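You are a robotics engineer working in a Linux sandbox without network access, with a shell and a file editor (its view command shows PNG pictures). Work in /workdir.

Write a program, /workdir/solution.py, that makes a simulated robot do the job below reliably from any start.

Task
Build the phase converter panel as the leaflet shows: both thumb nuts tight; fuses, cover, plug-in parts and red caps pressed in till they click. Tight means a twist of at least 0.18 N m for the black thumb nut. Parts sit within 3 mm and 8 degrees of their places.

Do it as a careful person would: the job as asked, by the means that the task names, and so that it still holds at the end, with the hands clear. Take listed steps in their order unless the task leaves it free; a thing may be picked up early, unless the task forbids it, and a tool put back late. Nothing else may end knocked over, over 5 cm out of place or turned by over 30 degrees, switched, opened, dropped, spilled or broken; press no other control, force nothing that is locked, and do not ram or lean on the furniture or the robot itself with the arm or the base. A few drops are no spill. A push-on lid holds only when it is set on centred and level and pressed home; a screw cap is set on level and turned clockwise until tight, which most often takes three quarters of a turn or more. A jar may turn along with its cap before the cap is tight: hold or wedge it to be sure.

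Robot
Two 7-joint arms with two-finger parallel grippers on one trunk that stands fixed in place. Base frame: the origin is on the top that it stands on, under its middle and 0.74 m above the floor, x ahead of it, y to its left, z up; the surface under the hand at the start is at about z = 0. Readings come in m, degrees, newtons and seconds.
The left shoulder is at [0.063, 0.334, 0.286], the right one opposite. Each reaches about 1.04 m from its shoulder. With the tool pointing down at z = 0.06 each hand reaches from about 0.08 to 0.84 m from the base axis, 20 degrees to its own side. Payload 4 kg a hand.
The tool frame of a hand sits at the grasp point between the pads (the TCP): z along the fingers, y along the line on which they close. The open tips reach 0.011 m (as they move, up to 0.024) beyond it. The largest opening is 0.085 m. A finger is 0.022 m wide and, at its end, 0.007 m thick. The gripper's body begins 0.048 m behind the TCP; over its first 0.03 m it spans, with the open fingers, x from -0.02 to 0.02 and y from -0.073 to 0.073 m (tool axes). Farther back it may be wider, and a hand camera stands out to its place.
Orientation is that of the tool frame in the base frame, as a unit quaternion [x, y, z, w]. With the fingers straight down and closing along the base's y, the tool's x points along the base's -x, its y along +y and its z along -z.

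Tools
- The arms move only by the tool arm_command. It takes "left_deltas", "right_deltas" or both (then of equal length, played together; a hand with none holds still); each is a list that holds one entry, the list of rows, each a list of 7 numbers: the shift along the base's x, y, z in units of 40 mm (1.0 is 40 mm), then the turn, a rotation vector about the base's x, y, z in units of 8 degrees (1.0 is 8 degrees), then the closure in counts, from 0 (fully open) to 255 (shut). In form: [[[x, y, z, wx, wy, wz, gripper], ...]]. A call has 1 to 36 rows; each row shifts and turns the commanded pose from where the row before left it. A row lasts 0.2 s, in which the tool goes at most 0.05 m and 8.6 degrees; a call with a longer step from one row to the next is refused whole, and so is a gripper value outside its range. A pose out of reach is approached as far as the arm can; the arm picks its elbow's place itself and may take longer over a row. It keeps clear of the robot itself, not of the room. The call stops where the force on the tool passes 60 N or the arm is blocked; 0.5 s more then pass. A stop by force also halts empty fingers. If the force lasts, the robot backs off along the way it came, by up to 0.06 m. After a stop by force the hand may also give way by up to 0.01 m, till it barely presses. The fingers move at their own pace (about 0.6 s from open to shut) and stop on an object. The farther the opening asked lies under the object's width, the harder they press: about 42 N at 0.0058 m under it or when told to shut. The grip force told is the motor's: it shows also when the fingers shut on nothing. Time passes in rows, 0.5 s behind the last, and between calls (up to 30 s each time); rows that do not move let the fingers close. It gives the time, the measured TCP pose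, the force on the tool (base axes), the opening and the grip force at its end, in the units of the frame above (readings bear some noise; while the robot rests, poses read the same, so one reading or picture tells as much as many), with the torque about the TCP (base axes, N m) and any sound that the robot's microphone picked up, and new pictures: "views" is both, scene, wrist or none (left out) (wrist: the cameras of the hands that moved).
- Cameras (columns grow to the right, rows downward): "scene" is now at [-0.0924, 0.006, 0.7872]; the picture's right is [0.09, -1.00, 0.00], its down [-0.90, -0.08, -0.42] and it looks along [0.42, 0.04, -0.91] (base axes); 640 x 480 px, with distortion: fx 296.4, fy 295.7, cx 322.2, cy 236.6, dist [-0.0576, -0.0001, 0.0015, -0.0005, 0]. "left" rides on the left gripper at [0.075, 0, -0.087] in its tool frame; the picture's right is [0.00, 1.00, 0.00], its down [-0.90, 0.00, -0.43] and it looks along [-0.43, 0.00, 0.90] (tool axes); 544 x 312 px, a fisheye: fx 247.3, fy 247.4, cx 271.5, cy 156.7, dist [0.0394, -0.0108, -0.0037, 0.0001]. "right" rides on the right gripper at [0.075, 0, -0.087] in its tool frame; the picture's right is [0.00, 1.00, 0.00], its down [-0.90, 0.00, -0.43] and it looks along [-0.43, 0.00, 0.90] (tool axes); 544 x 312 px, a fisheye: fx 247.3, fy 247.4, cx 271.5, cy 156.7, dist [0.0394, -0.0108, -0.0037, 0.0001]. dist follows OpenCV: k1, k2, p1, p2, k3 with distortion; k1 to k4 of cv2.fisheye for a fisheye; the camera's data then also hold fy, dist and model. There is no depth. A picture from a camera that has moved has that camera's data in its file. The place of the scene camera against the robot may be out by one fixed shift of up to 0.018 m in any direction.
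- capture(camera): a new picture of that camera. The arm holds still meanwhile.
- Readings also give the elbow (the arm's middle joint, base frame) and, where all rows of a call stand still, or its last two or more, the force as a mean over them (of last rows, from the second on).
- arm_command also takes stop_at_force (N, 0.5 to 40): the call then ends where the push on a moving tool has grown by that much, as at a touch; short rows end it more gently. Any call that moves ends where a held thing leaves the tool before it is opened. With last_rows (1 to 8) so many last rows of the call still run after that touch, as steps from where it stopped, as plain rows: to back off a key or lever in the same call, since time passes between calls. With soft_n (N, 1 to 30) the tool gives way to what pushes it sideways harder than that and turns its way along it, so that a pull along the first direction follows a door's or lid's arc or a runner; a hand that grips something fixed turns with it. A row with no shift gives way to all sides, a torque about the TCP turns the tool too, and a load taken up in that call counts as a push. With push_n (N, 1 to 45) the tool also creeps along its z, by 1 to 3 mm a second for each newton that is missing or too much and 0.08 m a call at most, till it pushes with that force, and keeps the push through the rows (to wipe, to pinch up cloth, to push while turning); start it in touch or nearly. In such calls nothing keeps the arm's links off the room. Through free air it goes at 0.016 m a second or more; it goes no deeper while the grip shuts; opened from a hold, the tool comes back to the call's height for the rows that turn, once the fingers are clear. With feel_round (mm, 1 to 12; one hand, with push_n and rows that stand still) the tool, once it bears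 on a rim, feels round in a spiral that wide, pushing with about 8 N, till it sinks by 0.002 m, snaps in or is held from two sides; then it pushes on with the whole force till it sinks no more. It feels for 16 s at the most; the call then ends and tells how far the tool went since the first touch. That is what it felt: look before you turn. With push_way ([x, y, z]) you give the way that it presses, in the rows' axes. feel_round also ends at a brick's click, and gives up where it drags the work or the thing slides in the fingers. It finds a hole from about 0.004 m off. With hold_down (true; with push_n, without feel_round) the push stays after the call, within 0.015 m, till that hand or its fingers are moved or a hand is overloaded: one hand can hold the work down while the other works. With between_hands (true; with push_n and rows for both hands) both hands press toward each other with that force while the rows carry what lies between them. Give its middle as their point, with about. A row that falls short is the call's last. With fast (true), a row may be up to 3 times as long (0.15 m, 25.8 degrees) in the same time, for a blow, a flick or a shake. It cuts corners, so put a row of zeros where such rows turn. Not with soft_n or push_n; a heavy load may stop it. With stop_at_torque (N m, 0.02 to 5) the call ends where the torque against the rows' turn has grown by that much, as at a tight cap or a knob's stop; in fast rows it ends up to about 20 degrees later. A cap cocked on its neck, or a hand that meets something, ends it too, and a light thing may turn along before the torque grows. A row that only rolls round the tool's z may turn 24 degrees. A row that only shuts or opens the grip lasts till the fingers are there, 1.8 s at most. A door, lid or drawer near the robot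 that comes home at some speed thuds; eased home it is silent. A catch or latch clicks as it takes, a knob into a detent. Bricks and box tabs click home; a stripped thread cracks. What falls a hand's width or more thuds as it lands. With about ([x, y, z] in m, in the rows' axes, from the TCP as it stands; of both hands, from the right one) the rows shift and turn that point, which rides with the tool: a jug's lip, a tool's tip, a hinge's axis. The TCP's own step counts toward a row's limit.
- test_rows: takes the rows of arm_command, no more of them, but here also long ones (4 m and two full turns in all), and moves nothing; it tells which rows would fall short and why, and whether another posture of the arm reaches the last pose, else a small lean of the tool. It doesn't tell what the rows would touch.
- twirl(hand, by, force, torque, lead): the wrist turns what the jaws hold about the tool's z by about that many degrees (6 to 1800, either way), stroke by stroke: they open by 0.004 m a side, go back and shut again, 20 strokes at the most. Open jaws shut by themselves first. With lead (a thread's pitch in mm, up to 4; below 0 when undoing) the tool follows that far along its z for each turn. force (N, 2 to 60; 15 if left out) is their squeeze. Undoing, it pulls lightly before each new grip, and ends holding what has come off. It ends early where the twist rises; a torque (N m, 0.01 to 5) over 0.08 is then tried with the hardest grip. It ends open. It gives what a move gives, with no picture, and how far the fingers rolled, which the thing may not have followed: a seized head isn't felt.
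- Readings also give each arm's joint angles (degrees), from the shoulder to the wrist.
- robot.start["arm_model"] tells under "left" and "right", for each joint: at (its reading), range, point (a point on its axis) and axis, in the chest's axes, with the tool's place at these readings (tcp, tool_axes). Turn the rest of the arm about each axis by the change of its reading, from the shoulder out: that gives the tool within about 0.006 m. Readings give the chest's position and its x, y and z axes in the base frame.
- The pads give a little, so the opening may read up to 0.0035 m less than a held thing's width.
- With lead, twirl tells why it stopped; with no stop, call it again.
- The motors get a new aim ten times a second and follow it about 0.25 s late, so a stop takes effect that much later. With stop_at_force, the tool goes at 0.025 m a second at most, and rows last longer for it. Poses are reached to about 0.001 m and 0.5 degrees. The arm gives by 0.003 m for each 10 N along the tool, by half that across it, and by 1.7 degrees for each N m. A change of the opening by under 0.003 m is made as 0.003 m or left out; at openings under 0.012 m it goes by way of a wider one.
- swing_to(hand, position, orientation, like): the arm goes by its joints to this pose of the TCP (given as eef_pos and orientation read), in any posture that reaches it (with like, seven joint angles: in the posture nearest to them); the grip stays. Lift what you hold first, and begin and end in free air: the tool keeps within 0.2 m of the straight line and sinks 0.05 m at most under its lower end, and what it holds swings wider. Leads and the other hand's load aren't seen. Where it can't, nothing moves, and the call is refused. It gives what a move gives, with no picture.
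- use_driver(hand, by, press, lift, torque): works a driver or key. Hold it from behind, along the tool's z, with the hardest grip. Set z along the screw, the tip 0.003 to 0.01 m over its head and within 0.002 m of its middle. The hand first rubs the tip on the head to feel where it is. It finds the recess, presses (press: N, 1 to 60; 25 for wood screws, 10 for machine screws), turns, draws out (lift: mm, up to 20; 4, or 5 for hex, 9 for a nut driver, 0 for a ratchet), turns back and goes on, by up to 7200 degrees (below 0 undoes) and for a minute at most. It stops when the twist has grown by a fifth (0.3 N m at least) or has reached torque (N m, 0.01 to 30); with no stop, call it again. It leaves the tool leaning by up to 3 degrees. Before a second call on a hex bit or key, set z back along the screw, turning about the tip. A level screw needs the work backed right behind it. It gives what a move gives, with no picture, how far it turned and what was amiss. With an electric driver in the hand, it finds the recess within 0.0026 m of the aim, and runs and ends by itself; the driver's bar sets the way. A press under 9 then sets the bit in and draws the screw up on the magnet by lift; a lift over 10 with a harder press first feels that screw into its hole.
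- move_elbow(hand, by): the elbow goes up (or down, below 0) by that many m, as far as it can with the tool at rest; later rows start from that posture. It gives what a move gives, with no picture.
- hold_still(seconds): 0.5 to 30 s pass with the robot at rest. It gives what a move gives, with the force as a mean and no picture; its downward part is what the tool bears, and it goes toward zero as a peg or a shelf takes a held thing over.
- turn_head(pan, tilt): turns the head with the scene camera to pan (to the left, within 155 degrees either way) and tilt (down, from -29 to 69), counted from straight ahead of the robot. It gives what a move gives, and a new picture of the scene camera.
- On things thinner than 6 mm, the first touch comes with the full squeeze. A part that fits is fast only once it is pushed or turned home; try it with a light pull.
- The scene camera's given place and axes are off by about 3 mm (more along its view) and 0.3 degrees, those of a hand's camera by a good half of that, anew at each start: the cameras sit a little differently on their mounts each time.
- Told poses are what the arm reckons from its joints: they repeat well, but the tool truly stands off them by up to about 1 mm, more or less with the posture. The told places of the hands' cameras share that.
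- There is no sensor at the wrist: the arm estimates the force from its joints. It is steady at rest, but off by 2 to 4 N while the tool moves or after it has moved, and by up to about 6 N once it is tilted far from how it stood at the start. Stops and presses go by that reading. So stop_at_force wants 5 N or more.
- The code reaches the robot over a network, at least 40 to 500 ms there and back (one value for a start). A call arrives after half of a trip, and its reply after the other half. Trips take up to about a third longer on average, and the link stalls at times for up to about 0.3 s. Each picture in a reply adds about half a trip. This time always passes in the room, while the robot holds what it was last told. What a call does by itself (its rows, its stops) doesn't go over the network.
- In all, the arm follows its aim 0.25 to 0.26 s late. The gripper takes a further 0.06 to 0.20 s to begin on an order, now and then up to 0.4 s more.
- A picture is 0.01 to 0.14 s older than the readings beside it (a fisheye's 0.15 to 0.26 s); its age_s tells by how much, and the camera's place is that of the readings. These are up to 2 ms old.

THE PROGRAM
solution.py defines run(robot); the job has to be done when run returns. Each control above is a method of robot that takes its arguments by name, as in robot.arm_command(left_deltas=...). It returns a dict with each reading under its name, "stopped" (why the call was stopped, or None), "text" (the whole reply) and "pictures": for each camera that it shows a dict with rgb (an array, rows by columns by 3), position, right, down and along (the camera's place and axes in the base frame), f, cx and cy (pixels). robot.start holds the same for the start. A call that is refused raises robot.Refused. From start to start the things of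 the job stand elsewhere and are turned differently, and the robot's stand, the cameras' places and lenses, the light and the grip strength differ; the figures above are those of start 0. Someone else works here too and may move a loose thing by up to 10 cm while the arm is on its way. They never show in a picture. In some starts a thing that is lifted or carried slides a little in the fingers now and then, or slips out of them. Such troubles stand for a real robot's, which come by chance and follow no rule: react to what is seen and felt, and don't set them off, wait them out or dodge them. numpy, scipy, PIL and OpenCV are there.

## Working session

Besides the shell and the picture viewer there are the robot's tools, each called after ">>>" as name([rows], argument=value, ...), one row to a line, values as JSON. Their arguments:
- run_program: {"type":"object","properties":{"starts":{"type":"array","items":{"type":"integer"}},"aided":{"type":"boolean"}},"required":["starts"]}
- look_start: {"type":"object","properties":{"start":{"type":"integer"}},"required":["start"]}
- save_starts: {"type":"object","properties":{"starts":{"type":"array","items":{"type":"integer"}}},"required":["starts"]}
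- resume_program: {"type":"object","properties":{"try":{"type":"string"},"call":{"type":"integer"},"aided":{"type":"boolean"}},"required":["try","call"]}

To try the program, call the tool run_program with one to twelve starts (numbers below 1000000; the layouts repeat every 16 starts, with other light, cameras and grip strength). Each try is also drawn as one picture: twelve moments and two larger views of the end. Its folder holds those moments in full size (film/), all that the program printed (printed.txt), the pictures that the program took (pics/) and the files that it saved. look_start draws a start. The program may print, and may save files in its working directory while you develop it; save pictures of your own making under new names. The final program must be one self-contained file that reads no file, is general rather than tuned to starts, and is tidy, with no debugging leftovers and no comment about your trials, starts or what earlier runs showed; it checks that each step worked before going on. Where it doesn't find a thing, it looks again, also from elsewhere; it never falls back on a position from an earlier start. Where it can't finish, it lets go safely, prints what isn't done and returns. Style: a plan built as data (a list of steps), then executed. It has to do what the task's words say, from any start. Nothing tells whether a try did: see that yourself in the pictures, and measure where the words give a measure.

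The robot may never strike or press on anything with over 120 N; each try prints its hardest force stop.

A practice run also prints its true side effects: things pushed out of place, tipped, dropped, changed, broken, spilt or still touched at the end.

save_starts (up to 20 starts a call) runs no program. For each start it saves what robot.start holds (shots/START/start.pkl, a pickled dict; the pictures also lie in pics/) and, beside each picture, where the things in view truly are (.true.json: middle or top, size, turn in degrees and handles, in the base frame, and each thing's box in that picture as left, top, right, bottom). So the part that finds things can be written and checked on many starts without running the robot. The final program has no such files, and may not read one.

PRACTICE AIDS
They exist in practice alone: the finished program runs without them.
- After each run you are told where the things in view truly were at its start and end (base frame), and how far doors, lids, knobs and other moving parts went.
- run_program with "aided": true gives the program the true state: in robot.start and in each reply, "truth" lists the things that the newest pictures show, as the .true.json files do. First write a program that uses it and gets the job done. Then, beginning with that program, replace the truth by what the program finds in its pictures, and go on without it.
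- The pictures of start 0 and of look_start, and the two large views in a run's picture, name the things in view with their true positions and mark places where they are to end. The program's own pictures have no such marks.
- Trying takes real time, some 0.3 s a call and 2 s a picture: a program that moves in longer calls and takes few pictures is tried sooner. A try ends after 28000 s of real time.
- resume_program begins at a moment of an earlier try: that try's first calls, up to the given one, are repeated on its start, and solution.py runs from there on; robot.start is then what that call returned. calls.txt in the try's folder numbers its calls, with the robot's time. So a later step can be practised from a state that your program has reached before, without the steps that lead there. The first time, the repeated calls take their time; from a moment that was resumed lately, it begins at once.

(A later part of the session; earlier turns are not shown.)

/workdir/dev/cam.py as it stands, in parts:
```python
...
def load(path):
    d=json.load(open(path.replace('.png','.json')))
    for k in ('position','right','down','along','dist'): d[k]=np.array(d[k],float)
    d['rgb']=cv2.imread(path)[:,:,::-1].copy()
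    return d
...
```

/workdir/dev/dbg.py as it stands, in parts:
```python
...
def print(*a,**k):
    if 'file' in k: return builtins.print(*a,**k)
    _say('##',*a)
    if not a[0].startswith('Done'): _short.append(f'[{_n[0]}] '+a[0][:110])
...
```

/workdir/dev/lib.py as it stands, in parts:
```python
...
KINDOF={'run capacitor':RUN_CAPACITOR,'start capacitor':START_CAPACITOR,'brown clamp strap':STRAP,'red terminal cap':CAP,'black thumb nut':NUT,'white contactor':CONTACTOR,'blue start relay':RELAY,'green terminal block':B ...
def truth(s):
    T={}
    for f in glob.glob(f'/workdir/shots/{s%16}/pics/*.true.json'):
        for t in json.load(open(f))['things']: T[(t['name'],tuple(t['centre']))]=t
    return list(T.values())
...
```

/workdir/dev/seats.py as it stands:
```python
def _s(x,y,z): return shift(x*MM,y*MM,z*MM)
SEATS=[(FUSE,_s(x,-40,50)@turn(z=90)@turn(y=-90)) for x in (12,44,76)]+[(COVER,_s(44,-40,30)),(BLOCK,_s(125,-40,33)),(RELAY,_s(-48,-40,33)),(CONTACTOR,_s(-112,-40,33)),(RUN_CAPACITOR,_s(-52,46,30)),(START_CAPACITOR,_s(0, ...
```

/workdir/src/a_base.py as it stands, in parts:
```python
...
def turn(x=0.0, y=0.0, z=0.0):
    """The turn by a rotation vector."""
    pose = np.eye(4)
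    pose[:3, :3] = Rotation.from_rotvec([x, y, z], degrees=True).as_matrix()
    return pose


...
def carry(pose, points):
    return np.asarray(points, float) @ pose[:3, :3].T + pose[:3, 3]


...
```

```bash
cd /workdir; ls runs/016_start3 runs/016_start3/film; ls runs/016_start3/pics | head; head -30 runs/016_start3/calls.txt | cut -c1-150
```

```text
runs/016_start3:
calls.txt
film
film.png
log.txt
pics
printed.txt
snaps.pkl
solution.py

runs/016_start3/film:
00_0s.png
01_47s.png
02_111s.png
03_180s.png
04_295s.png
05_475s.png
06_677s.png
07_887s.png
08_1105s.png
09_1365s.png
10_1693s.png
11_2008s.png
000_left.json
000_left.png
000_right.json
000_right.png
000_scene.json
000_scene.png
001_scene.json
001_scene.png
010_scene.json
010_scene.png
1 1.2 s turn_head
2 8.4 s swing_to
3 15.2 s swing_to
4 22.1 s swing_to
5 28.9 s swing_to
6 30.1 s turn_head
7 36.0 s swing_to
8 39.7 s swing_to
9 40.6 s arm_command
10 47.3 s swing_to
11 48.2 s arm_command
12 55.0 s swing_to
13 61.7 s swing_to
14 62.6 s arm_command
15 66.5 s swing_to
16 70.3 s swing_to
17 74.1 s swing_to
18 77.8 s swing_to
19 78.7 s arm_command
20 85.5 s swing_to
21 92.2 s swing_to
22 93.2 s arm_command
23 100.3 s swing_to
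24 101.2 s arm_command
25 111.1 s swing_to
26 112.0 s arm_command
27 115.3 s swing_to
28 116.2 s arm_command
29 118.2 s arm_command
30 118.4 s test_rows
```

View /workdir/runs/016_start3/film.png

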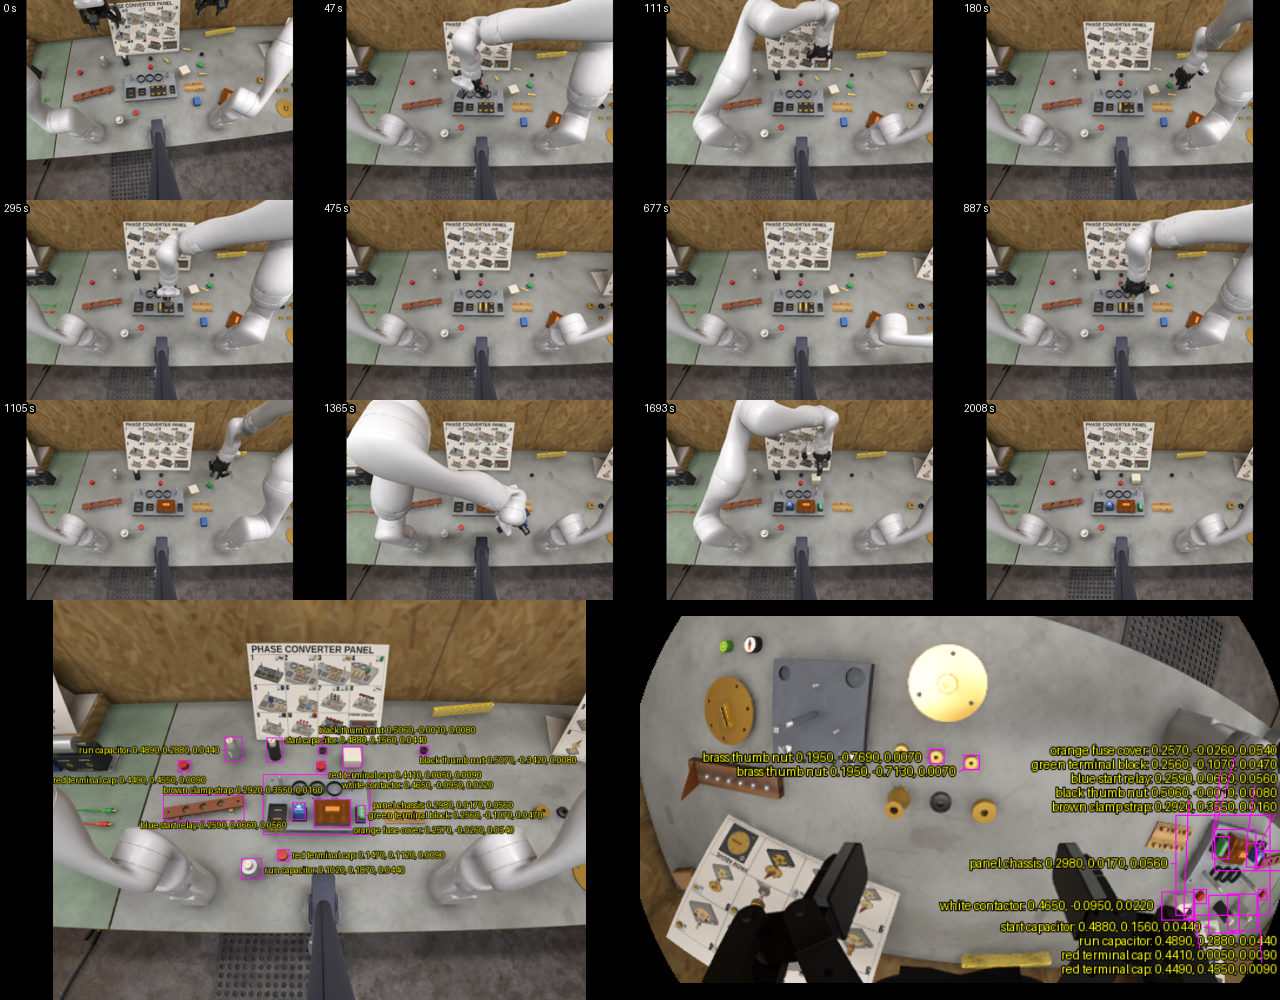

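```bash
cd /workdir; grep -n -E "==|##" runs/016_start3/log.txt | cut -c1-160; python - <<'E'
import json,glob
for f in sorted(glob.glob('/workdir/shots/3/pics/*scene*.true.json')):
    for t in json.load(open(f))['things']: print(t['name'],t['centre'],t.get('size'),t.get('yaw'))
E
```

```text
23:[24|101] == press in the first fuse 72s
44:[49|157] ## Done: press in the first fuse.
45:[49|157] == press in the second fuse 126s
53:[60|189] ## Trying again: the fingers did not close on the fuse as they should.
90:[109|308] ## Done: press in the second fuse.
91:[109|308] == press in the third fuse 254s
348:[262|904] ## Done: press in the third fuse.
349:[262|904] == press on the fuse cover 811s
391:[329|1047] ## Trying again: the fuse cover is not fast in its place.
414:[357|1095] ## Done: press on the fuse cover.
415:[357|1095] == plug in the terminal block 1016s
441:[403|1216] ## Trying again: the left arm has no free way.
473:[463|1361] ## Done: plug in the terminal block.
474:[463|1361] == plug in the relay 1244s
504:[512|1464] ## Done: plug in the relay.
505:[512|1464] == plug in the contactor 1343s
769:[660|1997] ## Stopped, because no way was found with the white contactor. Not done: plug in the contactor; stand the first run capacitor in its ring; stand 
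panel chassis [0.298, 0.017, 0.056] [0.3, 0.17, 0.112] -91.0
run capacitor [0.102, 0.187, 0.044] [0.04, 0.04, 0.087] 75.0
start capacitor [0.488, 0.156, 0.044] [0.04, 0.04, 0.087] 160.0
run capacitor [0.489, 0.288, 0.044] [0.04, 0.04, 0.087] -146.0
brown clamp strap [0.292, 0.355, 0.016] [0.236, 0.036, 0.008] -80.0
red terminal cap [0.441, 0.005, 0.009] [0.03, 0.03, 0.017] 12.0
red terminal cap [0.147, 0.112, 0.009] [0.03, 0.03, 0.017] -31.0
red terminal cap [0.449, 0.455, 0.009] [0.03, 0.03, 0.017] -180.0
black thumb nut [0.507, -0.342, 0.008] [0.026, 0.025, 0.016] -116.0
black thumb nut [0.506, -0.001, 0.008] [0.026, 0.025, 0.016] -115.0
white contactor [0.376, -0.197, 0.022] [0.044, 0.054, 0.055] -63.0
blue start relay [0.174, -0.237, 0.017] [0.034, 0.034, 0.046] 95.0
green terminal block [0.423, -0.314, 0.01] [0.02, 0.04, 0.028] -119.0
cartridge fuse [0.481, -0.104, 0.007] [0.014, 0.051, 0.014] 124.0
cartridge fuse [0.559, -0.251, 0.007] [0.014, 0.051, 0.014] 166.0
cartridge fuse [0.357, -0.314, 0.007] [0.014, 0.051, 0.014] -6.0
```

```bash
cd /workdir; sed -n 330,600p runs/016_start3/log.txt | cut -c1-200 | sed 's/np.float64//g; s/stopped in row.*as far along as the tool got/TOUCH/; s/\.0,/,/g; s/\.0\]/]/g'
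```

```text
[237|849]  plan green ter ('right', 0, (0.3), 'green ter [480, -85, 10] up[-1, 0, 0] z90') 0.3s
[237|849]  travel right [426, -311, 124] lean 0 q [3, 23, 0, 117, 0, 40, 48] cost 0.3
[240|864]   measure True green ter [423, -314, 10] up[1, 0, 0] z135 moved [-2.9, -2.9, -0] best 0.87/77 of 28 doubts 0 [('green termin', [0, -0, 0], 90)]
[240|864]  plan fuse ('right', 0, (5.0), 'seat') 0.3s
[240|864]  travel right [397, -275, 126] lean 0 q [9, 20, -0, 121, -0, 39, 125] cost 5.0
[242|871]   measure True fuse [398, -273, 7] up[1, 0, 0] z-118 moved [0.1, 1.8, -0] best 0.76/40 of 3 doubts 0 [('cartridge fu', [-1, 0, 0], 6)]
[242|871]  plan fuse ('right', 0, (3.9), 'seat') 0.2s
[246|879]   down False d[-0.3, -0.4, 0.1] r[-0.2, -0.1, 0.1] F [0.9, 0.1, 1]
[248|882]   took 13.9 14.0
[248|882]  travel right [258, -57, 156] lean 0 q [54, 16, -0, 119, 0, 44, 55] cost 0.0
[251|889]   in hand 0.69/24 d[-1.4, 0.2, -0.3] r[0, -1.2, 0.2]
[251|889]   chassis 0.73/1185 d[-0.4, -0, 0] r[0, 0, 0.1]
[251|889]   see -run capac [323, -164, 43] up[0, 0, 1] z0 | +fuse cove [159, -453, 24] up[0, 0, 1] z0 | +fuse [130, -54, 7] up[1, 0, 0] z82
[254|895]    ! arm_command TOUCH None 
[254|895]   down True d[-0.3, -0.7, 6.1] r[-0.1, 0, -0.1] F [-0.1, 1, -7.8]
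[258|900]    ! arm_command None snap 
[258|900]   push True over lowest 3.1 aim -8.5 F [-2.1, -2.2, 11.4]
[262|904]   seated True 0.65/49 d[-0, -0.1, -0.4] r[-0, -0.1, 0.2]
[262|904] ## Done: press in the third fuse.
[262|904] == press on the fuse cover 811s
[262|904]  plan fuse cove None 4.9s
[262|904]  travel right [240, -412, 135] lean 20 q [-16, 17, 0, 129, -7, 53, -11] cost 8.0
[265|916]   measure True fuse cove [177, -416, 23] up[0, 0, 1] z-122 moved [7.7, -3.4, -0.2] best 0.82/149 of 11 doubts 0 []
[265|916]  plan fuse cove None 4.4s
[265|916]  plan fuse cove ('right', 30, (5.8), 'fuse cove [360, -455, 24] up[0, 0, 1] z-58') 1.5s
[265|916]  travel right [198, -483, 162] lean 30 q [-43, 23, -0, 118, -3, 69, -4] cost 5.8
[267|926]   measure False fuse cove [159, -453, 24] up[0, 0, 1] z0 moved [0, 0, 0] best 0.36/137 of 83 doubts 0 []
[267|926]  plan fuse cove None 4.1s
[267|926]  travel right [148, -472, 154] lean 22 q [-83, 9, 0, 137, 16, 53, -155] cost 8.7
[269|940]   see +thumb nut [346, -854, 8] up[0, 0, 1] z0
[269|940]   measure False fuse cove [159, -453, 24] up[0, 0, 1] z0 moved [0, 0, 0] best 0.28/90 of 83 doubts 0 []
[269|940]  plan fuse cove None 4.7s
[269|940]  travel right [148, -472, 154] lean 22 q [-83, 9, 0, 137, 16, 53, -155] cost 8.1
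[271|948]   measure False fuse cove [159, -453, 24] up[0, 0, 1] z0 moved [0, 0, 0] best 0.36/99 of 83 doubts 0 []
[271|948]  plan fuse cove ('right', 30, (0.0), 'fuse cove [355, -455, 24] up[0, 0, 1] z0') 0.3s
[271|948]  travel right [219, -442, 162] lean 30 q [-34, 22, 0, 120, -1, 68, -1] cost 0.0
[273|959]   see +run capac [358, -281, 43] up[0, 0, 1] z0
[273|959]   measure True fuse cove [177, -416, 23] up[0, 0, 1] z-141 moved [0.1, -0.2, -0.2] best 0.92/176 of 5 doubts 0 []
[273|959]  plan fuse cove ('right', 30, (0.0), 'fuse cove [355, -455, 24] up[0, 0, 1] z-168') 0.2s
[277|968]   down False d[-0.1, 0.4, 0.3] r[-0.1, -0.1, 0.1] F [1, -0.4, 2]
[279|971]   took 13.9 14.0
[279|971]  travel right [398, -430, 162] lean 30 q [-3, 34, -0, 97, -16, 76, -25] cost 0.0
[282|976]   in hand 0.98/205 d[-0.3, 0.4, 0] r[0.4, -0.1, -0]
[282|976]   see -run capac [358, -281, 43] up[0, 0, 1] z0
[285|983]   down False d[-0.8, 0, 1.4] r[0.1, -0, 0] F [0.9, 0.6, 3.4]
[288|987]  plan fuse cove ('right', 0, (0.2), 'seat') 0.2s
[288|987]  travel right [355, -455, 159] lean 0 q [-23, 14, -0, 122, -0, 44, -53] cost 0.2
[291|992]   see +fuse [125, -755, 7] up[1, 0, 0] z-52 | +fuse [193, -715, 7] up[1, 0, 0] z-38 | +run capac [375, -244, 43] up[0, 0, 1] z0
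[291|992]   measure True fuse cove [354, -455, 23] up[0, 0, 1] z175 moved [-0.9, -0.3, -0.1] best 0.63/172 of 5 doubts 0 []
[291|992]  plan fuse cove ('right', 0, (0.2), 'seat') 0.2s
[295|1000]   down False d[-0.5, -0, -0.6] r[-0, 0.1, 0.2] F [0.8, 0.2, 1.8]
[297|1003]   took 13.9 14.0
[297|1003]  travel right [258, -25, 189] lean 0 q [57, 16, 0, 112, 0, 52, -32] cost 0.0
[300|1010]   in hand 0.74/167 d[-0.6, 0.4, 0.5] r[0, 0.6, 0.1]
[300|1010]   chassis 0.82/513 d[0.2, 0.2, -0] r[0, 0, -0.1]
[300|1010]   see -fuse [130, -54, 7] up[1, 0, 0] z82 | +fuse cove [192, -76, 35] up[0, 1, 0] z180 | +fuse cove [257, -187, 24] up[0, 0, 1] z0 | +run capac [567, 36, 43] up[0, 0
[303|1016]    ! arm_command TOUCH None 
[303|1016]   down True d[0.3, 0.5, 10.1] r[0, -0, -0.2] F [0.2, -0.3, 1]
[313|1028]   push False over lowest 5.2 aim -21.6 F [-4.6, -7.4, 49.9]
[318|1035]    ! arm_command TOUCH None 
[327|1045]   push False over lowest 6.4 aim -21.7 F [-6.6, -8.2, 52]
[329|1047] ## Trying again: the fuse cover is not fast in its place.
[329|1047]  plan fuse cove ('right', 0, (0.9), 'seat') 0.2s
[329|1047]  travel right [258, -25, 159] lean 0 q [57, 19, -0, 115, 0, 47, -32] cost 0.9
[332|1051]   measure True fuse cove [259, -28, 54] up[0, 0, 1] z-14 moved [1, -2.8, 0.1] best 0.45/188 of 65 doubts 0 [('cartridge fu', [-1, 34, -4], 1), ('cartridge fu', [-2, 2, -4.
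[332|1051]  plan fuse cove ('right', 0, (0.8), 'seat') 0.2s
[336|1060]   down False d[0.2, 0.4, 1.7] r[-0.1, 0.1, -0.4] F [0.5, -0.3, 5.9]
[338|1063]   took 13.9 14.0
[338|1063]  travel right [258, -25, 191] lean 0 q [57, 16, 0, 112, 0, 53, -32] cost 0.0
[340|1065]   in hand 0.60/147 d[1.2, -0, -5.7] r[-0.1, -8.6, 0.5]
[340|1065]   chassis 0.80/527 d[0, -0.3, -0] r[0, 0, 0]
[340|1065]  travel right [258, -43, 185] lean 9 q [51, 11, 0, 121, 8, 42, -45] cost 0.3
[342|1068]   in hand 0.60/153 d[0.4, -0.2, -0.7] r[-0.3, -0.4, 0.2]
[342|1068]   chassis 0.81/516 d[0.5, -0.3, -0] r[0, 0, -0]
[345|1074]    ! arm_command TOUCH None 
[345|1074]   down True d[-0.4, -0.8, 18.4] r[-0.2, -0.2, -0.2] F [0.1, -0.7, 1.2]
[346|1083]    ! arm_command stopped in row 2 (right hand): it sank and bears again, or is held from two sides; the commanded pose is now the measured one None 
[346|1083]   FEEL d[-0.3, -2.6, -7.5] r[0.3, -0.1, -0.5] tion: [-0.0001, -0.0002, 0.2859]
chest axes: [[1, 0, 0], [0, 1, 0], [0, 0, 1]]
head pan, tilt: [0, 61.9]
stopped in row 2 (right hand): it sank and bears again, or is held from two sides; the commanded pose is now the measured one
[353|1090]    ! arm_command None snap 
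[353|1090]   push True over lowest 6.4 aim -14.5 F [-6.2, -1.1, 38.2]
[357|1095]   seated True 0.83/124 d[0.1, 0.1, 0.1] r[0.4, -0.4, 0.1]
[357|1095] ## Done: press on the fuse cover.
[357|1095] == plug in the terminal block 1016s
[357|1095]  plan green ter ('right', 0, (0.3), 'green ter [450, 85, 10] up[1, 0, 0] z60') 3.5s
[357|1095]  travel right [423, -314, 124] lean 0 q [3, 22, 0, 117, -0, 40, 48] cost 0.3
[360|1107]   measure True green ter [423, -314, 10] up[1, 0, 0] z135 moved [-0.2, -0, 0.1] best 0.85/77 of 30 doubts 0 [('green termin', [0, -0, -0], 90)]
[360|1107]  plan green ter ('right', 0, (0.3), 'green ter [450, 85, 10] up[1, 0, 0] z60') 3.2s
[364|1118]   down False d[0.2, -0.3, -0.1] r[-0.1, -0.2, 0] F [-0.4, 0.2, 1.6]
[366|1121]   took 39.9 40.0
[366|1121]  travel right [450, 85, 124] lean 0 q [57, 46, -20, 75, 16, 62, 155] cost 0.8
[368|1128]   in hand 0.76/63 d[-0.7, 0.2, 0.7] r[-0, -2.1, -0.1]
[368|1128]   see +red cap [694, 34, 8] up[0, 0, 1] z0
[371|1135]   down False d[0.1, 0.4, 1] r[0.3, -0.3, 0.1] F [-0.7, -1.5, 3.4]
[374|1139]  plan green ter ('left', 48, (0.7), 'green ter [480, -85, 14] up[0, 0, 1] z-176') 1.7s
[374|1139]  travel right [133, -744, 360] lean 0 q [-80, 15, -0, 80, 0, 86, 90] cost 0.0
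[377|1150]  travel left [498, 167, 125] lean 48 q [4, 51, 0, 83, -39, 80, 143] cost 0.7
[382|1167]   see -red cap [694, 34, 8] up[0, 0, 1] z0 | +start cap [488, 157, 43] up[0, 0, 1] z0
[382|1167]   measure True green ter [448, 84, 10] up[1, 0, 0] z60 moved [-1.7, -1.1, 0.1] best 0.86/95 of 18 doubts 2 [('green termin', [-0, 0, -0], 90)]
[382|1167]  travel left [462, 108, 139] lean 0 q [-29, 31, -0, 98, -0, 51, -89] cost 8.5
[387|1185]   measure True green ter [448, 83, 10] up[1, 0, 0] z-120 moved [-0.5, -0.9, 0.1] best 0.87/97 of 16 doubts 0 [('green termin', [0, 1, -0], 90)]
[387|1185]  plan green ter ('left', 0, (0.6), 'green ter [35, -185, 10] up[1, 0, 0] z180') 2.4s
[391|1195]   down False d[0.2, -0.2, -0.4] r[0.1, 0.1, 0.2] F [1.4, 0.1, -2]
[393|1198]   took 39.9 40.0
[393|1198]  travel left [35, -185, 124] lean 0 q [-93, 38, -0, 87, 0, 54, -93] cost 0.0
[397|1206]   in hand 0.59/65 d[0.1, 0, 0.5] r[0, -2.3, -0.1]
[400|1213]   down False d[0.5, -0.4, 1.8] r[-0.1, 0.1, 0.1] F [1.1, 0, 1.5]
[403|1216]  plan green ter ('left', 48, (1.6), 'green ter [480, -85, 14] up[0, 0, 1] z-179') 0.7s
[403|1216]  travel left [-60, -185, 125] lean 48 q [-139, 63, 34, 64, 13, 81, -120] cost 1.6
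[403|1216] ## Trying again: the left arm has no free way.
[403|1216]  plan green ter ('right', 48, (4.4), 'green ter [480, -85, 14] up[0, 0, 1] z-179') 0.9s
[403|1216]  travel left [133, 744, 360] lean 0 q [80, 15, 0, 80, -0, 86, -90] cost 0.0
[407|1230]  travel right [-70, -185, 125] lean 48 q [-156, 75, -84, 118, 30, 80, 98] cost 4.4
[412|1240]   see -fuse cove [257, -187, 24] up[0, 0, 1] z0
[412|1240]   measure True green ter [35, -184, 10] up[1, 0, 0] z0 moved [0.2, 1.1, -0.1] best 0.89/65 of 19 doubts 0 [('green termin', [1, -1, 0], 90)]
[412|1240]  plan green ter ('left', 42, (2.5), 'green ter [480, -85, 14] up[0, 0, 1] z94') 4.4s
[412|1240]  travel right [133, -744, 360] lean 0 q [-80, 15, -0, 80, 0, 86, 90] cost 0.0
[414|1250]  travel left [124, -183, 126] lean 42 q [-62, 52, -0, 76, -37, 78, 134] cost 2.5
[420|1267]   measure True green ter [36, -185, 10] up[1, 0, 0] z0 moved [0.8, -1.5, 0.1] best 0.81/67 of 16 doubts 0 [('green termin', [0, 0, -0], 90)]
[420|1267]  plan green ter ('left', 42, (1.8), 'green ter [480, -85, 14] up[0, 0, 1] z-87') 4.2s
[424|1280]   down False d[0.1, 0, -0.3] r[0.2, -0.1, 0.2] F [-0.5, 0.9, -1.3]
[426|1284]   took 39.9 40.0
[426|1284]  travel left [480, 14, 135] lean 48 q [4, 41, -23, 110, -62, 37, -49] cost 2.0
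[430|1299]   in hand 0.73/113 d[-1.8, 0.2, 1.3] r[0, 2.1, -0]
[433|1307]   down False d[0, -0.8, 1.6] r[-0.1, -0, -0.1] F [2.9, -0.2, 4.9]
[436|1311]  plan green ter ('left', 0, (0.0), 'seat') 0.4s
[436|1311]  travel left [480, -85, 136] lean 0 q [-45, 46, 0, 68, 0, 65, -45] cost 0.0
[440|1319]   see -run capac [568, 36, 43] up[0, 0, 1] z0 | ~start cap [482, 173, 43] up[0, 0, 1] z0
[440|1319]   measure True green ter [478, -84, 14] up[0, 0, 1] z148 moved [-1.8, 1.1, 0.2] best 0.73/104 of 27 doubts 0 [('green termin', [2, -0, -0], 0)]
[440|1319]  plan green ter ('left', 0, (0.0), 'seat') 0.2s
[444|1328]   down False d[-0.2, 0.5, 0.1] r[0.1, -0, -0.1] F [0.2, 0.4, 0.1]
[446|1330]   took 20.1 20.0
[446|1330]  travel left [257, -107, 166] lean 0 q [-66, 31, -0, 92, -0, 57, 115] cost 4.3
[449|1342]   in hand 0.82/86 d[0.6, 0.3, 0.1] r[-0.1, 4.1, 0.1]
[449|1342]   chassis 0.85/667 d[-1.4, -0.2, 0] r[0, 0, 0.1]
[449|1342]   see -fuse cove [192, -76, 35] up[0, 1, 0] z180
[452|1348]    ! arm_command TOUCH None 
[452|1348]   down True d[0.9, -0.2, 6.5] r[0.2, 0.2, -0.3] F [-0.4, -0.4, 0.3]
[459|1356]    ! arm_command None snap 
[459|1356]   push True over lowest 2.9 aim -15.4 F [-1.2, 8.4, 31.8]
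[463|1361]   seated True 0.85/87 d[1.3, -0.1, -0] r[-0.1, 0.9, -0.2]
[463|1361] ## Done: plug in the terminal block.
[463|1361] == plug in the relay 1244s
[463|1361]  travel left [139, -176, 129] lean 20 q [-86, 29, 0, 109, 21, 25, 136] cost 9.5
[466|1366]   measure True blue rela [174, -237, 17] up[1, 0, 0] z1 moved [-0.7, 0.8, -0.2] best 0.89/102 of 10 doubts 0 [('blue start r', [-0, -0, 0], 90)]
[466|1366]  plan blue rela ('left', 42, (0.5), 'blue rela [480, -85, 23] up[0, 0, 1] z-88') 0.5s
[466|1366]  travel left [249, -235, 127] lean 42 q [-55, 67, -0, 40, -34, 98, 127] cost 0.5
[469|1374]   see +thumb nut [-61, -153, 8] up[0, 0, 1] z0
[469|1374]   measure True blue rela [174, -237, 17] up[1, 0, 0] z1 moved [-0.1, 0.2, 0.3] best 0.92/88 of 26 doubts 0 [('blue start r', [-0, -0, -0], 90)]
[469|1374]  plan blue rela ('left', 42, (0.4), 'blue rela [480, -85, 23] up[0, 0, 1] z-101') 0.3s
[473|1383]   down False d[0.3, 0.1, -0.2] r[0.1, 0.2, -0.2] F [-0.3, -0.2, -0.6]
[475|1387]   took 34.0 34.0
[475|1387]  travel left [480, 8, 131] lean 48 q [3, 42, -23, 110, -63, 36, -49] cost 0.8
[479|1401]   in hand 0.99/41 d[-0.6, 0.3, -0.2] r[-0, -0.1, 0.3]
[482|1409]   down False d[0.6, -0.1, 2.2] r[-0.1, -0.1, -0] F [3.7, -0.2, 3.4]
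[485|1413]  plan blue rela ('left', 0, (0.0), 'seat') 0.2s
[485|1413]  travel left [480, -85, 139] lean 0 q [-45, 46, -0, 68, 0, 66, -135] cost 0.0
[489|1422]   see ~run capac [413, -169, 43] up[0, 0, 1] z0
[489|1422]   measure True blue rela [480, -85, 23] up[0, 0, 1] z-88 moved [-0.1, -0, -0.1] best 0.86/136 of 28 doubts 0 [('blue start r', [0, 0, -0], 0)]
[489|1422]  plan blue rela ('left', 0, (0.0), 'seat') 0.2s
[493|1430]   down False d[0.2, 0.6, -0.3] r[-0, -0, 0.1] F [1.5, -1.4, -0.6]
[495|1434]   took 34.0 34.0
[495|1434]  travel left [258, 66, 169] lean 0 q [-53, 14, 0, 119, -0, 47, 38] cost 0.0
[498|1445]   in hand 0.76/112 d[-0.8, 0.1, -0] r[-0.4, -0.4, -0.2]
[498|1445]   chassis 0.86/473 d[0.2, -0.5, -0] r[0, 0, -0.1]
[498|1445]   see +blue rela [228, 203, 17] up[0, -1, 0] z-0 | +blue rela [283, 193, 17] up[0, -1, 0] z23
[501|1452]    ! arm_command TOUCH None 
[501|1452]   down True d[0.1, 0.1, 11.2] r[-0.2, 0, -0.3] F [0.7, -0.4, 0.1]
[508|1459]    ! arm_command None snap 
[508|1459]   push True over lowest 2.6 aim -10.4 F [-3.2, 5.4, 26.8]
[512|1464]   seated True 0.64/111 d[0, -0.1, -0.8] r[-0.9, 0.2, 0.5]
[512|1464]   see ~clamp str [294, 324, 16] up[0, 0, 1] z0
[512|1464] ## Done: plug in the relay.
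[512|1464] == plug in the contactor 1343s
[512|1464]  travel left [406, -200, 151] lean 0 q [-57, 52, -0, 54, -0, 74, -57] cost 7.7
[515|1472]   see -run capac [413, -169, 43] up[0, 0, 1] z0 | -run capac [375, -244, 43] up[0, 0, 1] z0 | +thumb nut [485, 145, 8] up[0, 0, 1] z0
[515|1472]   measure True white con [375, -197, 22] up[-1, 0, 0] z-161 moved [-2.4, 2.7, -0.2] best 0.92/88 of 59 doubts 5 [('white contac', [1, -0, 0], 90)]
[515|1472]  travel left [314, -232, 134] lean 20 q [-75, 54, -0, 56, 20, 76, 69] cost 7.4
[517|1481]   measure True white con [376, -197, 22] up[1, 0, 0] z-161 moved [1.2, 0.2, -0.2] best 0.90/123 of 74 doubts 0 [('white contac', [-0, -0, 0], 90)]
[517|1481]  plan white con ('left', 0, (0.0), 'white con [465, -95, 22] up[1, 0, 0] z90') 1.2s
[517|1481]  travel left [376, -197, 130] lean 0 q [-59, 50, -0, 62, -0, 68, 102] cost 0.0
[519|1487]   measure True white con [376, -197, 21] up[1, 0, 0] z-161 moved [0, -0.4, -0.2] best 0.94/122 of 50 doubts 0 [('white contac', [-0, 0, 1], 90)]
[519|1487]  plan white con ('left', 0, (0.0), 'white con [465, -95, 22] up[1, 0, 0] z90') 0.9s
[523|1496]   down False d[-0.3, -0.1, 0.1] r[-0, 0.2, 0.1] F [1, 0.1, -1.9]
[525|1499]   took 54.1 54.0
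[525|1499]  travel left [465, -95, 130] lean 0 q [-46, 46, -0, 70, -0, 64, -136] cost 0.0
[528|1514]   in hand 0.92/85 d[0, 0.5, -1.1] r[0.2, -0.3, 0.3]
[528|1514]   see +red cap [662, 55, 8] up[0, 0, 1] z0
[531|1521]   down False d[0.6, -0.2, 2.3] r[0, -0.2, 0.1] F [1.2, 0.5, 0.8]
[534|1525]  plan white con ('left', 42, (0.0), 'white con [465, -95, 28] up[0, 0, 1] z-82') 0.2s
[534|1525]  travel left [465, -17, 134] lean 42 q [-19, 37, -0, 109, -69, 43, -52] cost 0.0
[538|1534]   see +run capac [465, -23, 43] up[0, 0, 1] z0
[538|1534]   measure True white con [465, -95, 21] up[1, 0, 0] z90 moved [-0.3, -0, -0.5] best 0.95/52 of 2 doubts 0 [('white contac', [0, 0, 1], 90)]
[538|1534]  plan white con ('left', 0, (0.2), 'white con [105, -125, 22] up[1, 0, 0] z-30') 2.4s
[538|1534]  travel left [465, -95, 130] lean 0 q [-46, 46, 0, 70, 0, 64, -137] cost 0.2
[540|1543]   see -run capac [465, -23, 43] up[0, 0, 1] z0
[540|1543]   measure True white con [465, -95, 21] up[1, 0, 0] z90 moved [-0, -0.4, -0.2] best 0.89/124 of 26 doubts 0 [('white contac', [0, 0, 1], 90)]
[540|1543]  plan white con ('left', 42, (0.0), 'white con [465, -95, 28] up[0, 0, 1] z67') 0.3s
[540|1543]  travel left [464, -16, 134] lean 42 q [-19, 36, 0, 109, -70, 42, -52] cost 0.0
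[542|1550]   see +run capac [465, -24, 43] up[0, 0, 1] z0
[542|1550]   measure True white con [465, -96, 21] up[1, 0, 0] z90 moved [-0.1, -0.8, -0.2] best 0.98/49 of 2 doubts 0 [('white contac', [0, 1, 1], 90)]
[542|1550]  plan white con ('left', 0, (0.4), 'white con [465, -130, 22] up[1, 0, 0] z-90') 1.2s
[542|1550]  travel left [465, -96, 130] lean 0 q [-46, 46, 0, 69, 0, 64, -137] cost 0.4
[544|1558]   see -run capac [465, -24, 43] up[0, 0, 1] z0
[544|1558]   measure True white con [465, -96, 21] up[1, 0, 0] z90 moved [-0.1, 0.6, -0.3] best 0.87/124 of 26 doubts 0 [('white contac', [0, 1, 1], 90)]
[544|1558]  plan white con ('left', 42, (0.0), 'white con [465, -95, 28] up[0, 0, 1] z-78') 0.3s
[544|1558]  travel left [464, -16, 134] lean 42 q [-19, 36, 0, 110, -70, 42, -52] cost 0.0
[546|1564]   see +run capac [465, -23, 43] up[0, 0, 1] z0
[546|1564]   measure True white con [465, -96, 21] up[1, 0, 0] z90 moved [0, -0.9, -0] best 0.98/51 of 2 doubts 0 [('white contac', [0, 1, 1], 90)]
[546|1564]  plan white con ('left', 0, (0.5), 'white con [45, -180, 22] up[1, 0, 0] z30') 1.6s
[546|1564]  travel left [465, -97, 130] lean 0 q [-47, 46, 0, 69, 0, 64, -137] cost 0.5
[548|1573]   see -run capac [465, -23, 43] up[0, 0, 1] z0
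[548|1573]   measure True white con [465, -96, 21] up[1, 0, 0] z90 moved [0, 0.7, -0.1] best 0.88/122 of 26 doubts 0 [('white contac', [0, 1, 1], 90)]
[548|1573]  plan white con ('left', 42, (0.0), 'white con [470, -95, 28] up[0, 0, 1] z-83') 0.2s
[548|1573]  travel left [464, -16, 134] lean 42 q [-19, 36, -0, 109, -70, 42, -52] cost 0.0
[550|1580]   see +run capac [464, -24, 43] up[0, 0, 1] z0
[550|1580]   measure True white con [464, -97, 21] up[1, 0, 0] z90 moved [-0.1, -1.3, 0.1] best 0.98/51 of 2 doubts 0 [('white contac', [1, 2, 1], 90)]
[550|1580]  plan white con ('left', 0, (0.5), 'white con [465, -130, 22] up[1, 0, 0] z-90') 1.4s
[550|1580]  travel left [464, -97, 130] lean 0 q [-47, 46, 0, 69, 0, 64, -137] cost 0.5
[552|1588]   see -run capac [464, -24, 43] up[0, 0, 1] z0
[552|1588]   measure True white con [465, -96, 21] up[1, 0, 0] z90 moved [0.3, 1.3, -0.1] best 0.89/122 of 26 doubts 0 [('white contac', [0, 1, 1], 90)]
[552|1588]  plan white con ('left', 42, (0.0), 'white con [465, -95, 28] up[0, 0, 1] z75') 0.3s
[552|1588]  travel left [464, -16, 134] lean 42 q [-19, 36, -0, 109, -70, 42, -52] cost 0.0
[554|1595]   see +run capac [465, -23, 43] up[0, 0, 1] z0
[554|1595]   measure True white con [465, -97, 21] up[1, 0, 0] z90 moved [0, -1.8, 0.1] best 0.98/49 of 2 doubts 3 [('white contac', [0, 2, 1], 90)]
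[554|1595]  plan white con ('left', 0, (0.5), 'white con [45, -180, 22] up[1, 0, 0] z30') 1.6s
[554|1595]  travel left [465, -98, 130] lean 0 q [-47, 46, -0, 69, 0, 64, -137] cost 0.5
[556|1603]   see -run capac [465, -23, 43] up[0, 0, 1] z0
[556|1603]   measure True white con [465, -96, 21] up[1, 0, 0] z90 moved [0.1, 1.9, -0.1] best 0.89/122 of 26 doubts 0 [('white contac', [0, 1, 1], 90)]
[556|1603]  plan white con ('left', 42, (0.0), 'white con [465, -95, 28] up[0, 0, 1] z-53') 0.3s
[556|1603]  travel left [464, -16, 134] lean 42 q [-19, 36, -0, 109, -70, 42, -52] cost 0.0
[558|1610]   see +run capac [465, -23, 43] up[0, 0, 1] z0
[558|1610]   measure True white con [464, -97, 21] up[1, 0, 0] z90 moved [-0.4, -1.8, 0.1] best 0.97/53 of 2 doubts 2 [('white contac', [1, 2, 1], 90)]
[558|1610]  plan white con ('left', 0, (0.4), 'white con [465, -130, 22] up[1, 0, 0] z-90') 1.3s
[558|1610]  travel left [464, -97, 130] lean 0 q [-47, 46, -0, 69, 0, 64, -137] cost 0.4
[560|1618]   see -run capac [465, -23, 43] up[0, 0, 1] z0
[560|1618]   measure True white con [465, -96, 21] up[1, 0, 0] z90 moved [0.3, 1.7, -0.1] best 0.89/122 of 26 doubts 0 [('white contac', [0, 1, 1], 90)]
[560|1618]  plan white con ('left', 42, (0.0), 'white con [465, -95, 28] up[0, 0, 1] z20') 0.3s
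[560|1618]  travel left [464, -16, 134] lean 42 q [-19, 36, -0, 109, -70, 42, -52] cost 0.0
[562|1625]   see +run capac [465, -24, 43] up[0, 0, 1] z0
[562|1625]   measure True white con [465, -97, 21] up[1, 0, 0] z90 moved [-0.2, -1.7, 0.1] best 0.98/49 of 2 doubts 2 [('white contac', [0, 2, 1], 90)]
[562|1625]  plan white con ('left', 0, (0.5), 'white con [45, -180, 22] up[1, 0, 0] z30') 1.4s
[562|1625]  travel left [465, -98, 130] lean 0 q [-47, 46, 0, 69, 0, 64, -137] cost 0.5
[564|1633]   see -run capac [465, -24, 43] up[0, 0, 1] z0
[564|1633]   measure True white con [465, -96, 21] up[1, 0, 0] z90 moved [0.2, 1.8, -0.2] best 0.89/121 of 26 doubts 0 [('white contac', [0, 1, 1], 90)]
[564|1633]  plan white con ('left', 42, (0.0), 'white con [465, -95, 28] up[0, 0, 1] z74') 0.4s
[564|1633]  travel left [464, -16, 134] lean 42 q [-19, 36, -0, 109, -70, 42, -52] cost 0.0
[566|1641]   see +run capac [465, -23, 43] up[0, 0, 1] z0
[566|1641]   measure True white con [465, -97, 21] up[1, 0, 0] z90 moved [-0.2, -1.3, 0] best 0.99/51 of 2 doubts 0 [('white contac', [0, 2, 1], 90)]
[566|1641]  plan white con ('left', 0, (0.5), 'white con [465, -130, 22] up[1, 0, 0] z-90') 0.8s
[566|1641]  travel left [465, -97, 130] lean 0 q [-47, 46, 0, 69, 0, 64, -137] cost 0.5
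[568|1648]   see -run capac [465, -23, 43] up[0, 0, 1] z0
[568|1648]   measure True white con [465, -95, 22] up[1, 0, 0] z90 moved [0.3, 1.6, 1] best 0.86/122 of 26 doubts 0 [('white contac', [0, 0, 0], 90)]
[568|1648]  plan white con ('left', 42, (0.0), 'white con [465, -95, 28] up[0, 0, 1] z90') 0.2s
[568|1648]  travel left [464, -17, 134] lean 42 q [-19, 36, 0, 109, -70, 42, -52] cost 0.0
[570|1655]   see +run capac [465, -23, 43] up[0, 0, 1] z0
[570|1655]   measure True white con [465, -96, 21] up[1, 0, 0] z90 moved [-0.3, -0.2, -0.3] best 0.97/51 of 2 doubts 0 [('white contac', [0, 1, 1], 90)]
[570|1655]  plan white con ('left', 0, (0.3), 'white con [465, -130, 22] up[1, 0, 0] z-90') 1.4s
[570|1655]  travel left [465, -96, 130] lean 0 q [-46, 46, -0, 70, 0, 64, -137] cost 0.3
[572|1663]   see -run capac [465, -23, 43] up[0, 0, 1] z0
[572|1663]   measure True white con [465, -95, 21] up[1, 0, 0] z90 moved [0.2, 0.3, -0.2] best 0.88/123 of 26 doubts 0 [('white contac', [0, 0, 1], 90)]
[572|1663]  plan white con ('left', 42, (0.0), 'white con [465, -95, 28] up[0, 0, 1] z-96') 0.2s
[572|1663]  travel left [464, -16, 134] lean 42 q [-19, 36, -0, 109, -70, 42, -52] cost 0.0
[574|1670]   see +run capac [465, -24, 43] up[0, 0, 1] z0
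[574|1670]   measure True white con [465, -96, 21] up[1, 0, 0] z90 moved [-0.1, -1.1, -0.1] best 0.98/50 of 2 doubts 0 [('white contac', [0, 1, 1], 90)]
[574|1670]  plan white con ('left', 0, (0.4), 'white con [465, -130, 22] up[1, 0, 0] z-90') 1.6s
[574|1670]  travel left [465, -97, 130] lean 0 q [-47, 46, 0, 69, 0, 64, -137] cost 0.4
[576|1678]   see -run capac [465, -24, 43] up[0, 0, 1] z0
[576|1678]   measure True white con [465, -95, 21] up[1, 0, 0] z90 moved [0.1, 0.9, -0.2] best 0.89/121 of 26 doubts 0 [('white contac', [0, 0, 1], 90)]
```

```bash
cd /workdir/dev; cat t6.py | head -60; cat t8.py; cat t11.py; python - <<'E'
from lib import *
for s in range(16):
    w=pickle.load(open(f'w{s}.pkl','rb')) if 0 else None
    T=truth(s)
    yaw=-44 if s==14 else 0
    P=np.array([t['centre'] for t in T if t['name'] in KINDOF]); P=carry(turn(z=-yaw),P)
    O=[(t['name'],np.round(carry(turn(z=-yaw),t['centre']),2).tolist(),t['size']) for t in T if t['name'] not in KINDOF and 'chassis' not in t['name']]
    print(s,len(P),P.min(0)[:2].round(2),P.max(0)[:2].round(2),O)
E
```

```text
from t5 import *
def show_world(p,w,k=1):
    im=cv2.resize(p.rgb,None,fx=k,fy=k,interpolation=cv2.INTER_CUBIC).clip(0,255).astype(np.uint8)
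    px=p.project(CELLS[w.ground==CLUTTERED])
    for q in px[p.shows(px)]: im[int(q[1]*k),int(q[0]*k)]=(255,0,255)
    for t in w.loose:
        for pr in t.kind.body[:3]:
            cv2.polylines(im,[cv2.convexHull(np.round(((p.project(carry(t.pose,pr.hull))+.5)*k-.5)*8).astype(np.int32))],True,(0,255,255),1,cv2.LINE_AA,3)
        cv2.putText(im,t.kind.name[:7],tuple((p.project(t.middle)*k+[8,-8]).astype(int)),0,0.4,(255,255,0),1)
    return im
def compare(s,w,only=None):
    out=[]; used=set(); E=[]
    for t in truth(s):
        if t['name'] not in KINDOF: continue
        c=[x for x in w.loose if x.kind is KINDOF[t['name']] and length(x.middle-t['centre'])<.03]
        if not c:
            if only is None or (t['name'],t['centre']) in only: out.append('-'+t['name'][:9]+str(t['centre'][:2]))
        else:
            x=min(c,key=lambda x:length(x.middle-t['centre'])); used.add(x); E.append(length(x.middle-t['centre']))
            if abs(x.middle[2]-t['centre'][2])>.003: out.append('z:'+t['name'][:9])
    out+=['+'+x.kind.name[:9]+str(np.round(x.middle[:2],2).tolist()) for x in w.loose if x not in used and x.kind is not COVER]
    return f'cover {len(w.all_of(COVER))} err {np.median(E or [0])/MM:.1f}/{np.max(E or [0])/MM:.1f} '+' '.join(out)
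def start_world(s):
    d=pickle.load(open(f'/workdir/shots/{s}/start.pkl','rb')); p=Picture(d['pictures']['scene'],balls=robot_balls(d)); w=World()
    f=w.fit_chassis(p,(8,8,10,0,0,3)); C=true_chassis(s); p.pose=shift(*(spot(C)-spot(f.pose)))@p.told; w.see_room(p); w.chassis=C; return d,p,w
if __name__=='__main__':
  ims=[]
  for s in range(16):
    d,p,w=start_world(s); t=time.time(); w.see(p); print(s,round(time.time()-t,2),compare(s,w)); im=show_world(p,w,2)[120:660,200:1080]
    if str(s) in sys.argv: ims.append(im)
    pickle.dump((w.wall,w.leaflet,w.chassis,p.pose),open(f'w{s}.pkl','wb'))
  if ims: save('/workdir/pics/a.png',grid(ims,2))
from t6 import *
import re
def world_for(s):
    w=World(); w.wall,w.leaflet,w.chassis,_=pickle.load(open(f'/workdir/dev/w{s%16}.pkl','rb')); return w
if __name__=='__main__':
  ims=[];im2=[]
  for f,ix in [('010_start8/right',[12,13,14]),('011_start8/right',[8,11])]:
    L=logged(f'/workdir/runs/{f}.pkl'); k=RELAY
    for i in ix:
        p=L[i]; w=world_for(8); 
        P=k.resting(X,.4984,-.0407,-116+180) if f[:3]=='010' else k.resting(X,.37,-.42,0) if i==8 else k.resting(Z,.37,-.42,90)
        F=[fit_pose([p],k.body,q,(5,5,.3,0,0,6),shift(*carry(q,k.middle)),reaches=(10,5,3,2)) for a in ((0,) if f[:3]=='010' else (0,90)) for q in k.look_alikes(shift(*carry(P,k.middle))@turn(z=a)@shift(*-carry(P,k.middle))@P)]
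        F.sort(key=lambda f:-f.evidence); print(i,p.tag,[(k.up_at(f.pose).tolist(),round(bearing(f.pose[:3,2])),round(f.score,2),round(f.weight),round(f.evidence,1)) for f in F[:5]])
        c=carry(F[0].pose,k.middle)
        ims.append(draw(p,[Prism(Circle(1),-100,-99,'unknown')],F[0].pose,half=45,k=4,centre=c)); im2.append(draw(p,k.body,F[0].pose,half=45,k=4,centre=c))
  save('/workdir/pics/a.png',grid(ims+im2,5))
from t8 import *
exec(open('/workdir/dev/seats.py').read())
def park_posture(side):
    T=shift(*shoulder(side)[:2],.36)@turn(z=80*SIDES[side])@shift(.42)@hand_down(-90*SIDES[side]); return postures(side,T)[0][5]
def true_world(s):
    d,p,w=start_world(s); w.see(p); seen=w.loose; w.loose=[t for t in seen if t.kind is COVER]
    for t in truth(s):
        if t['name'] in KINDOF:
            k=KINDOF[t['name']]; up=X if k in(FUSE,BLOCK,RELAY,CONTACTOR) else Z
            P=k.resting(up,*t['centre'][:2],t['yaw']+(90 if k is FUSE else 0),.012 if k is STRAP else 0); w.loose.append(Thing(k,P,MM))
    w.ground[w.ground==UNSEEN]=BARE
    return w
if __name__=='__main__':
  for s in map(int,sys.argv[1:]):
    w=true_world(s); out=[]; t0=time.time()
    for k,seat in SEATS:
        if not w.all_of(k): out.append('none'); continue
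        th=min(w.all_of(k),key=lambda t:length(t.middle-spot(w.chassis))); txt=k.name[:5]+':'
        for i in range(5):
            t=time.time(); sp={h:Space(w,h,whole_arm(OTHER[h],park_posture(OTHER[h])),th) for h in SIDES}
            r=Router(sp,th,staging_places(w,th,k.ups),w.chassis@seat,lambda *a:0); m=r.first_move()
            if m is None: txt+=f'NO({len(r.stances)})'; break
            txt+=f'{m.take.side[0].upper()}{lean_of(m.take.way[-1]):.0f}'+(f'c{m.take.cost:.0f}' if m.take.cost>2 else '')+(f'[{len(r.stances)},{time.time()-t:.0f}s]' if time.time()-t>2 else '')+' '
            th.pose=m.place
            if m.seats: break
        w.loose.remove(th); w.seated.append((k,seat)); out.append(txt)
    print(s,round(time.time()-t0),' '.join(out),flush=True)
0 15 [ 0.13 -0.39] [0.49 0.59] []
1 15 [ 0.16 -0.25] [0.54 0.6 ] []
2 15 [ 0.19 -0.39] [0.57 0.54] []
3 15 [ 0.1  -0.34] [0.56 0.46] []
4 15 [ 0.15 -0.47] [0.55 0.36] []
5 15 [ 0.11 -0.38] [0.52 0.32] []
6 15 [ 0.14 -0.36] [0.53 0.51] []
7 15 [ 0.12 -0.47] [0.46 0.43] []
8 15 [ 0.06 -0.49] [0.54 0.44] []
9 15 [ 0.15 -0.4 ] [0.49 0.46] []
10 15 [ 0.06 -0.28] [0.53 0.45] []
11 15 [ 0.19 -0.45] [0.56 0.42] []
12 15 [ 0.09 -0.5 ] [0.54 0.21] []
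13 15 [ 0.13 -0.23] [0.57 0.62] []
14 15 [-0.09  0.13] [0.4 0.9] []
15 15 [ 0.06 -0.38] [0.6  0.52] []
```

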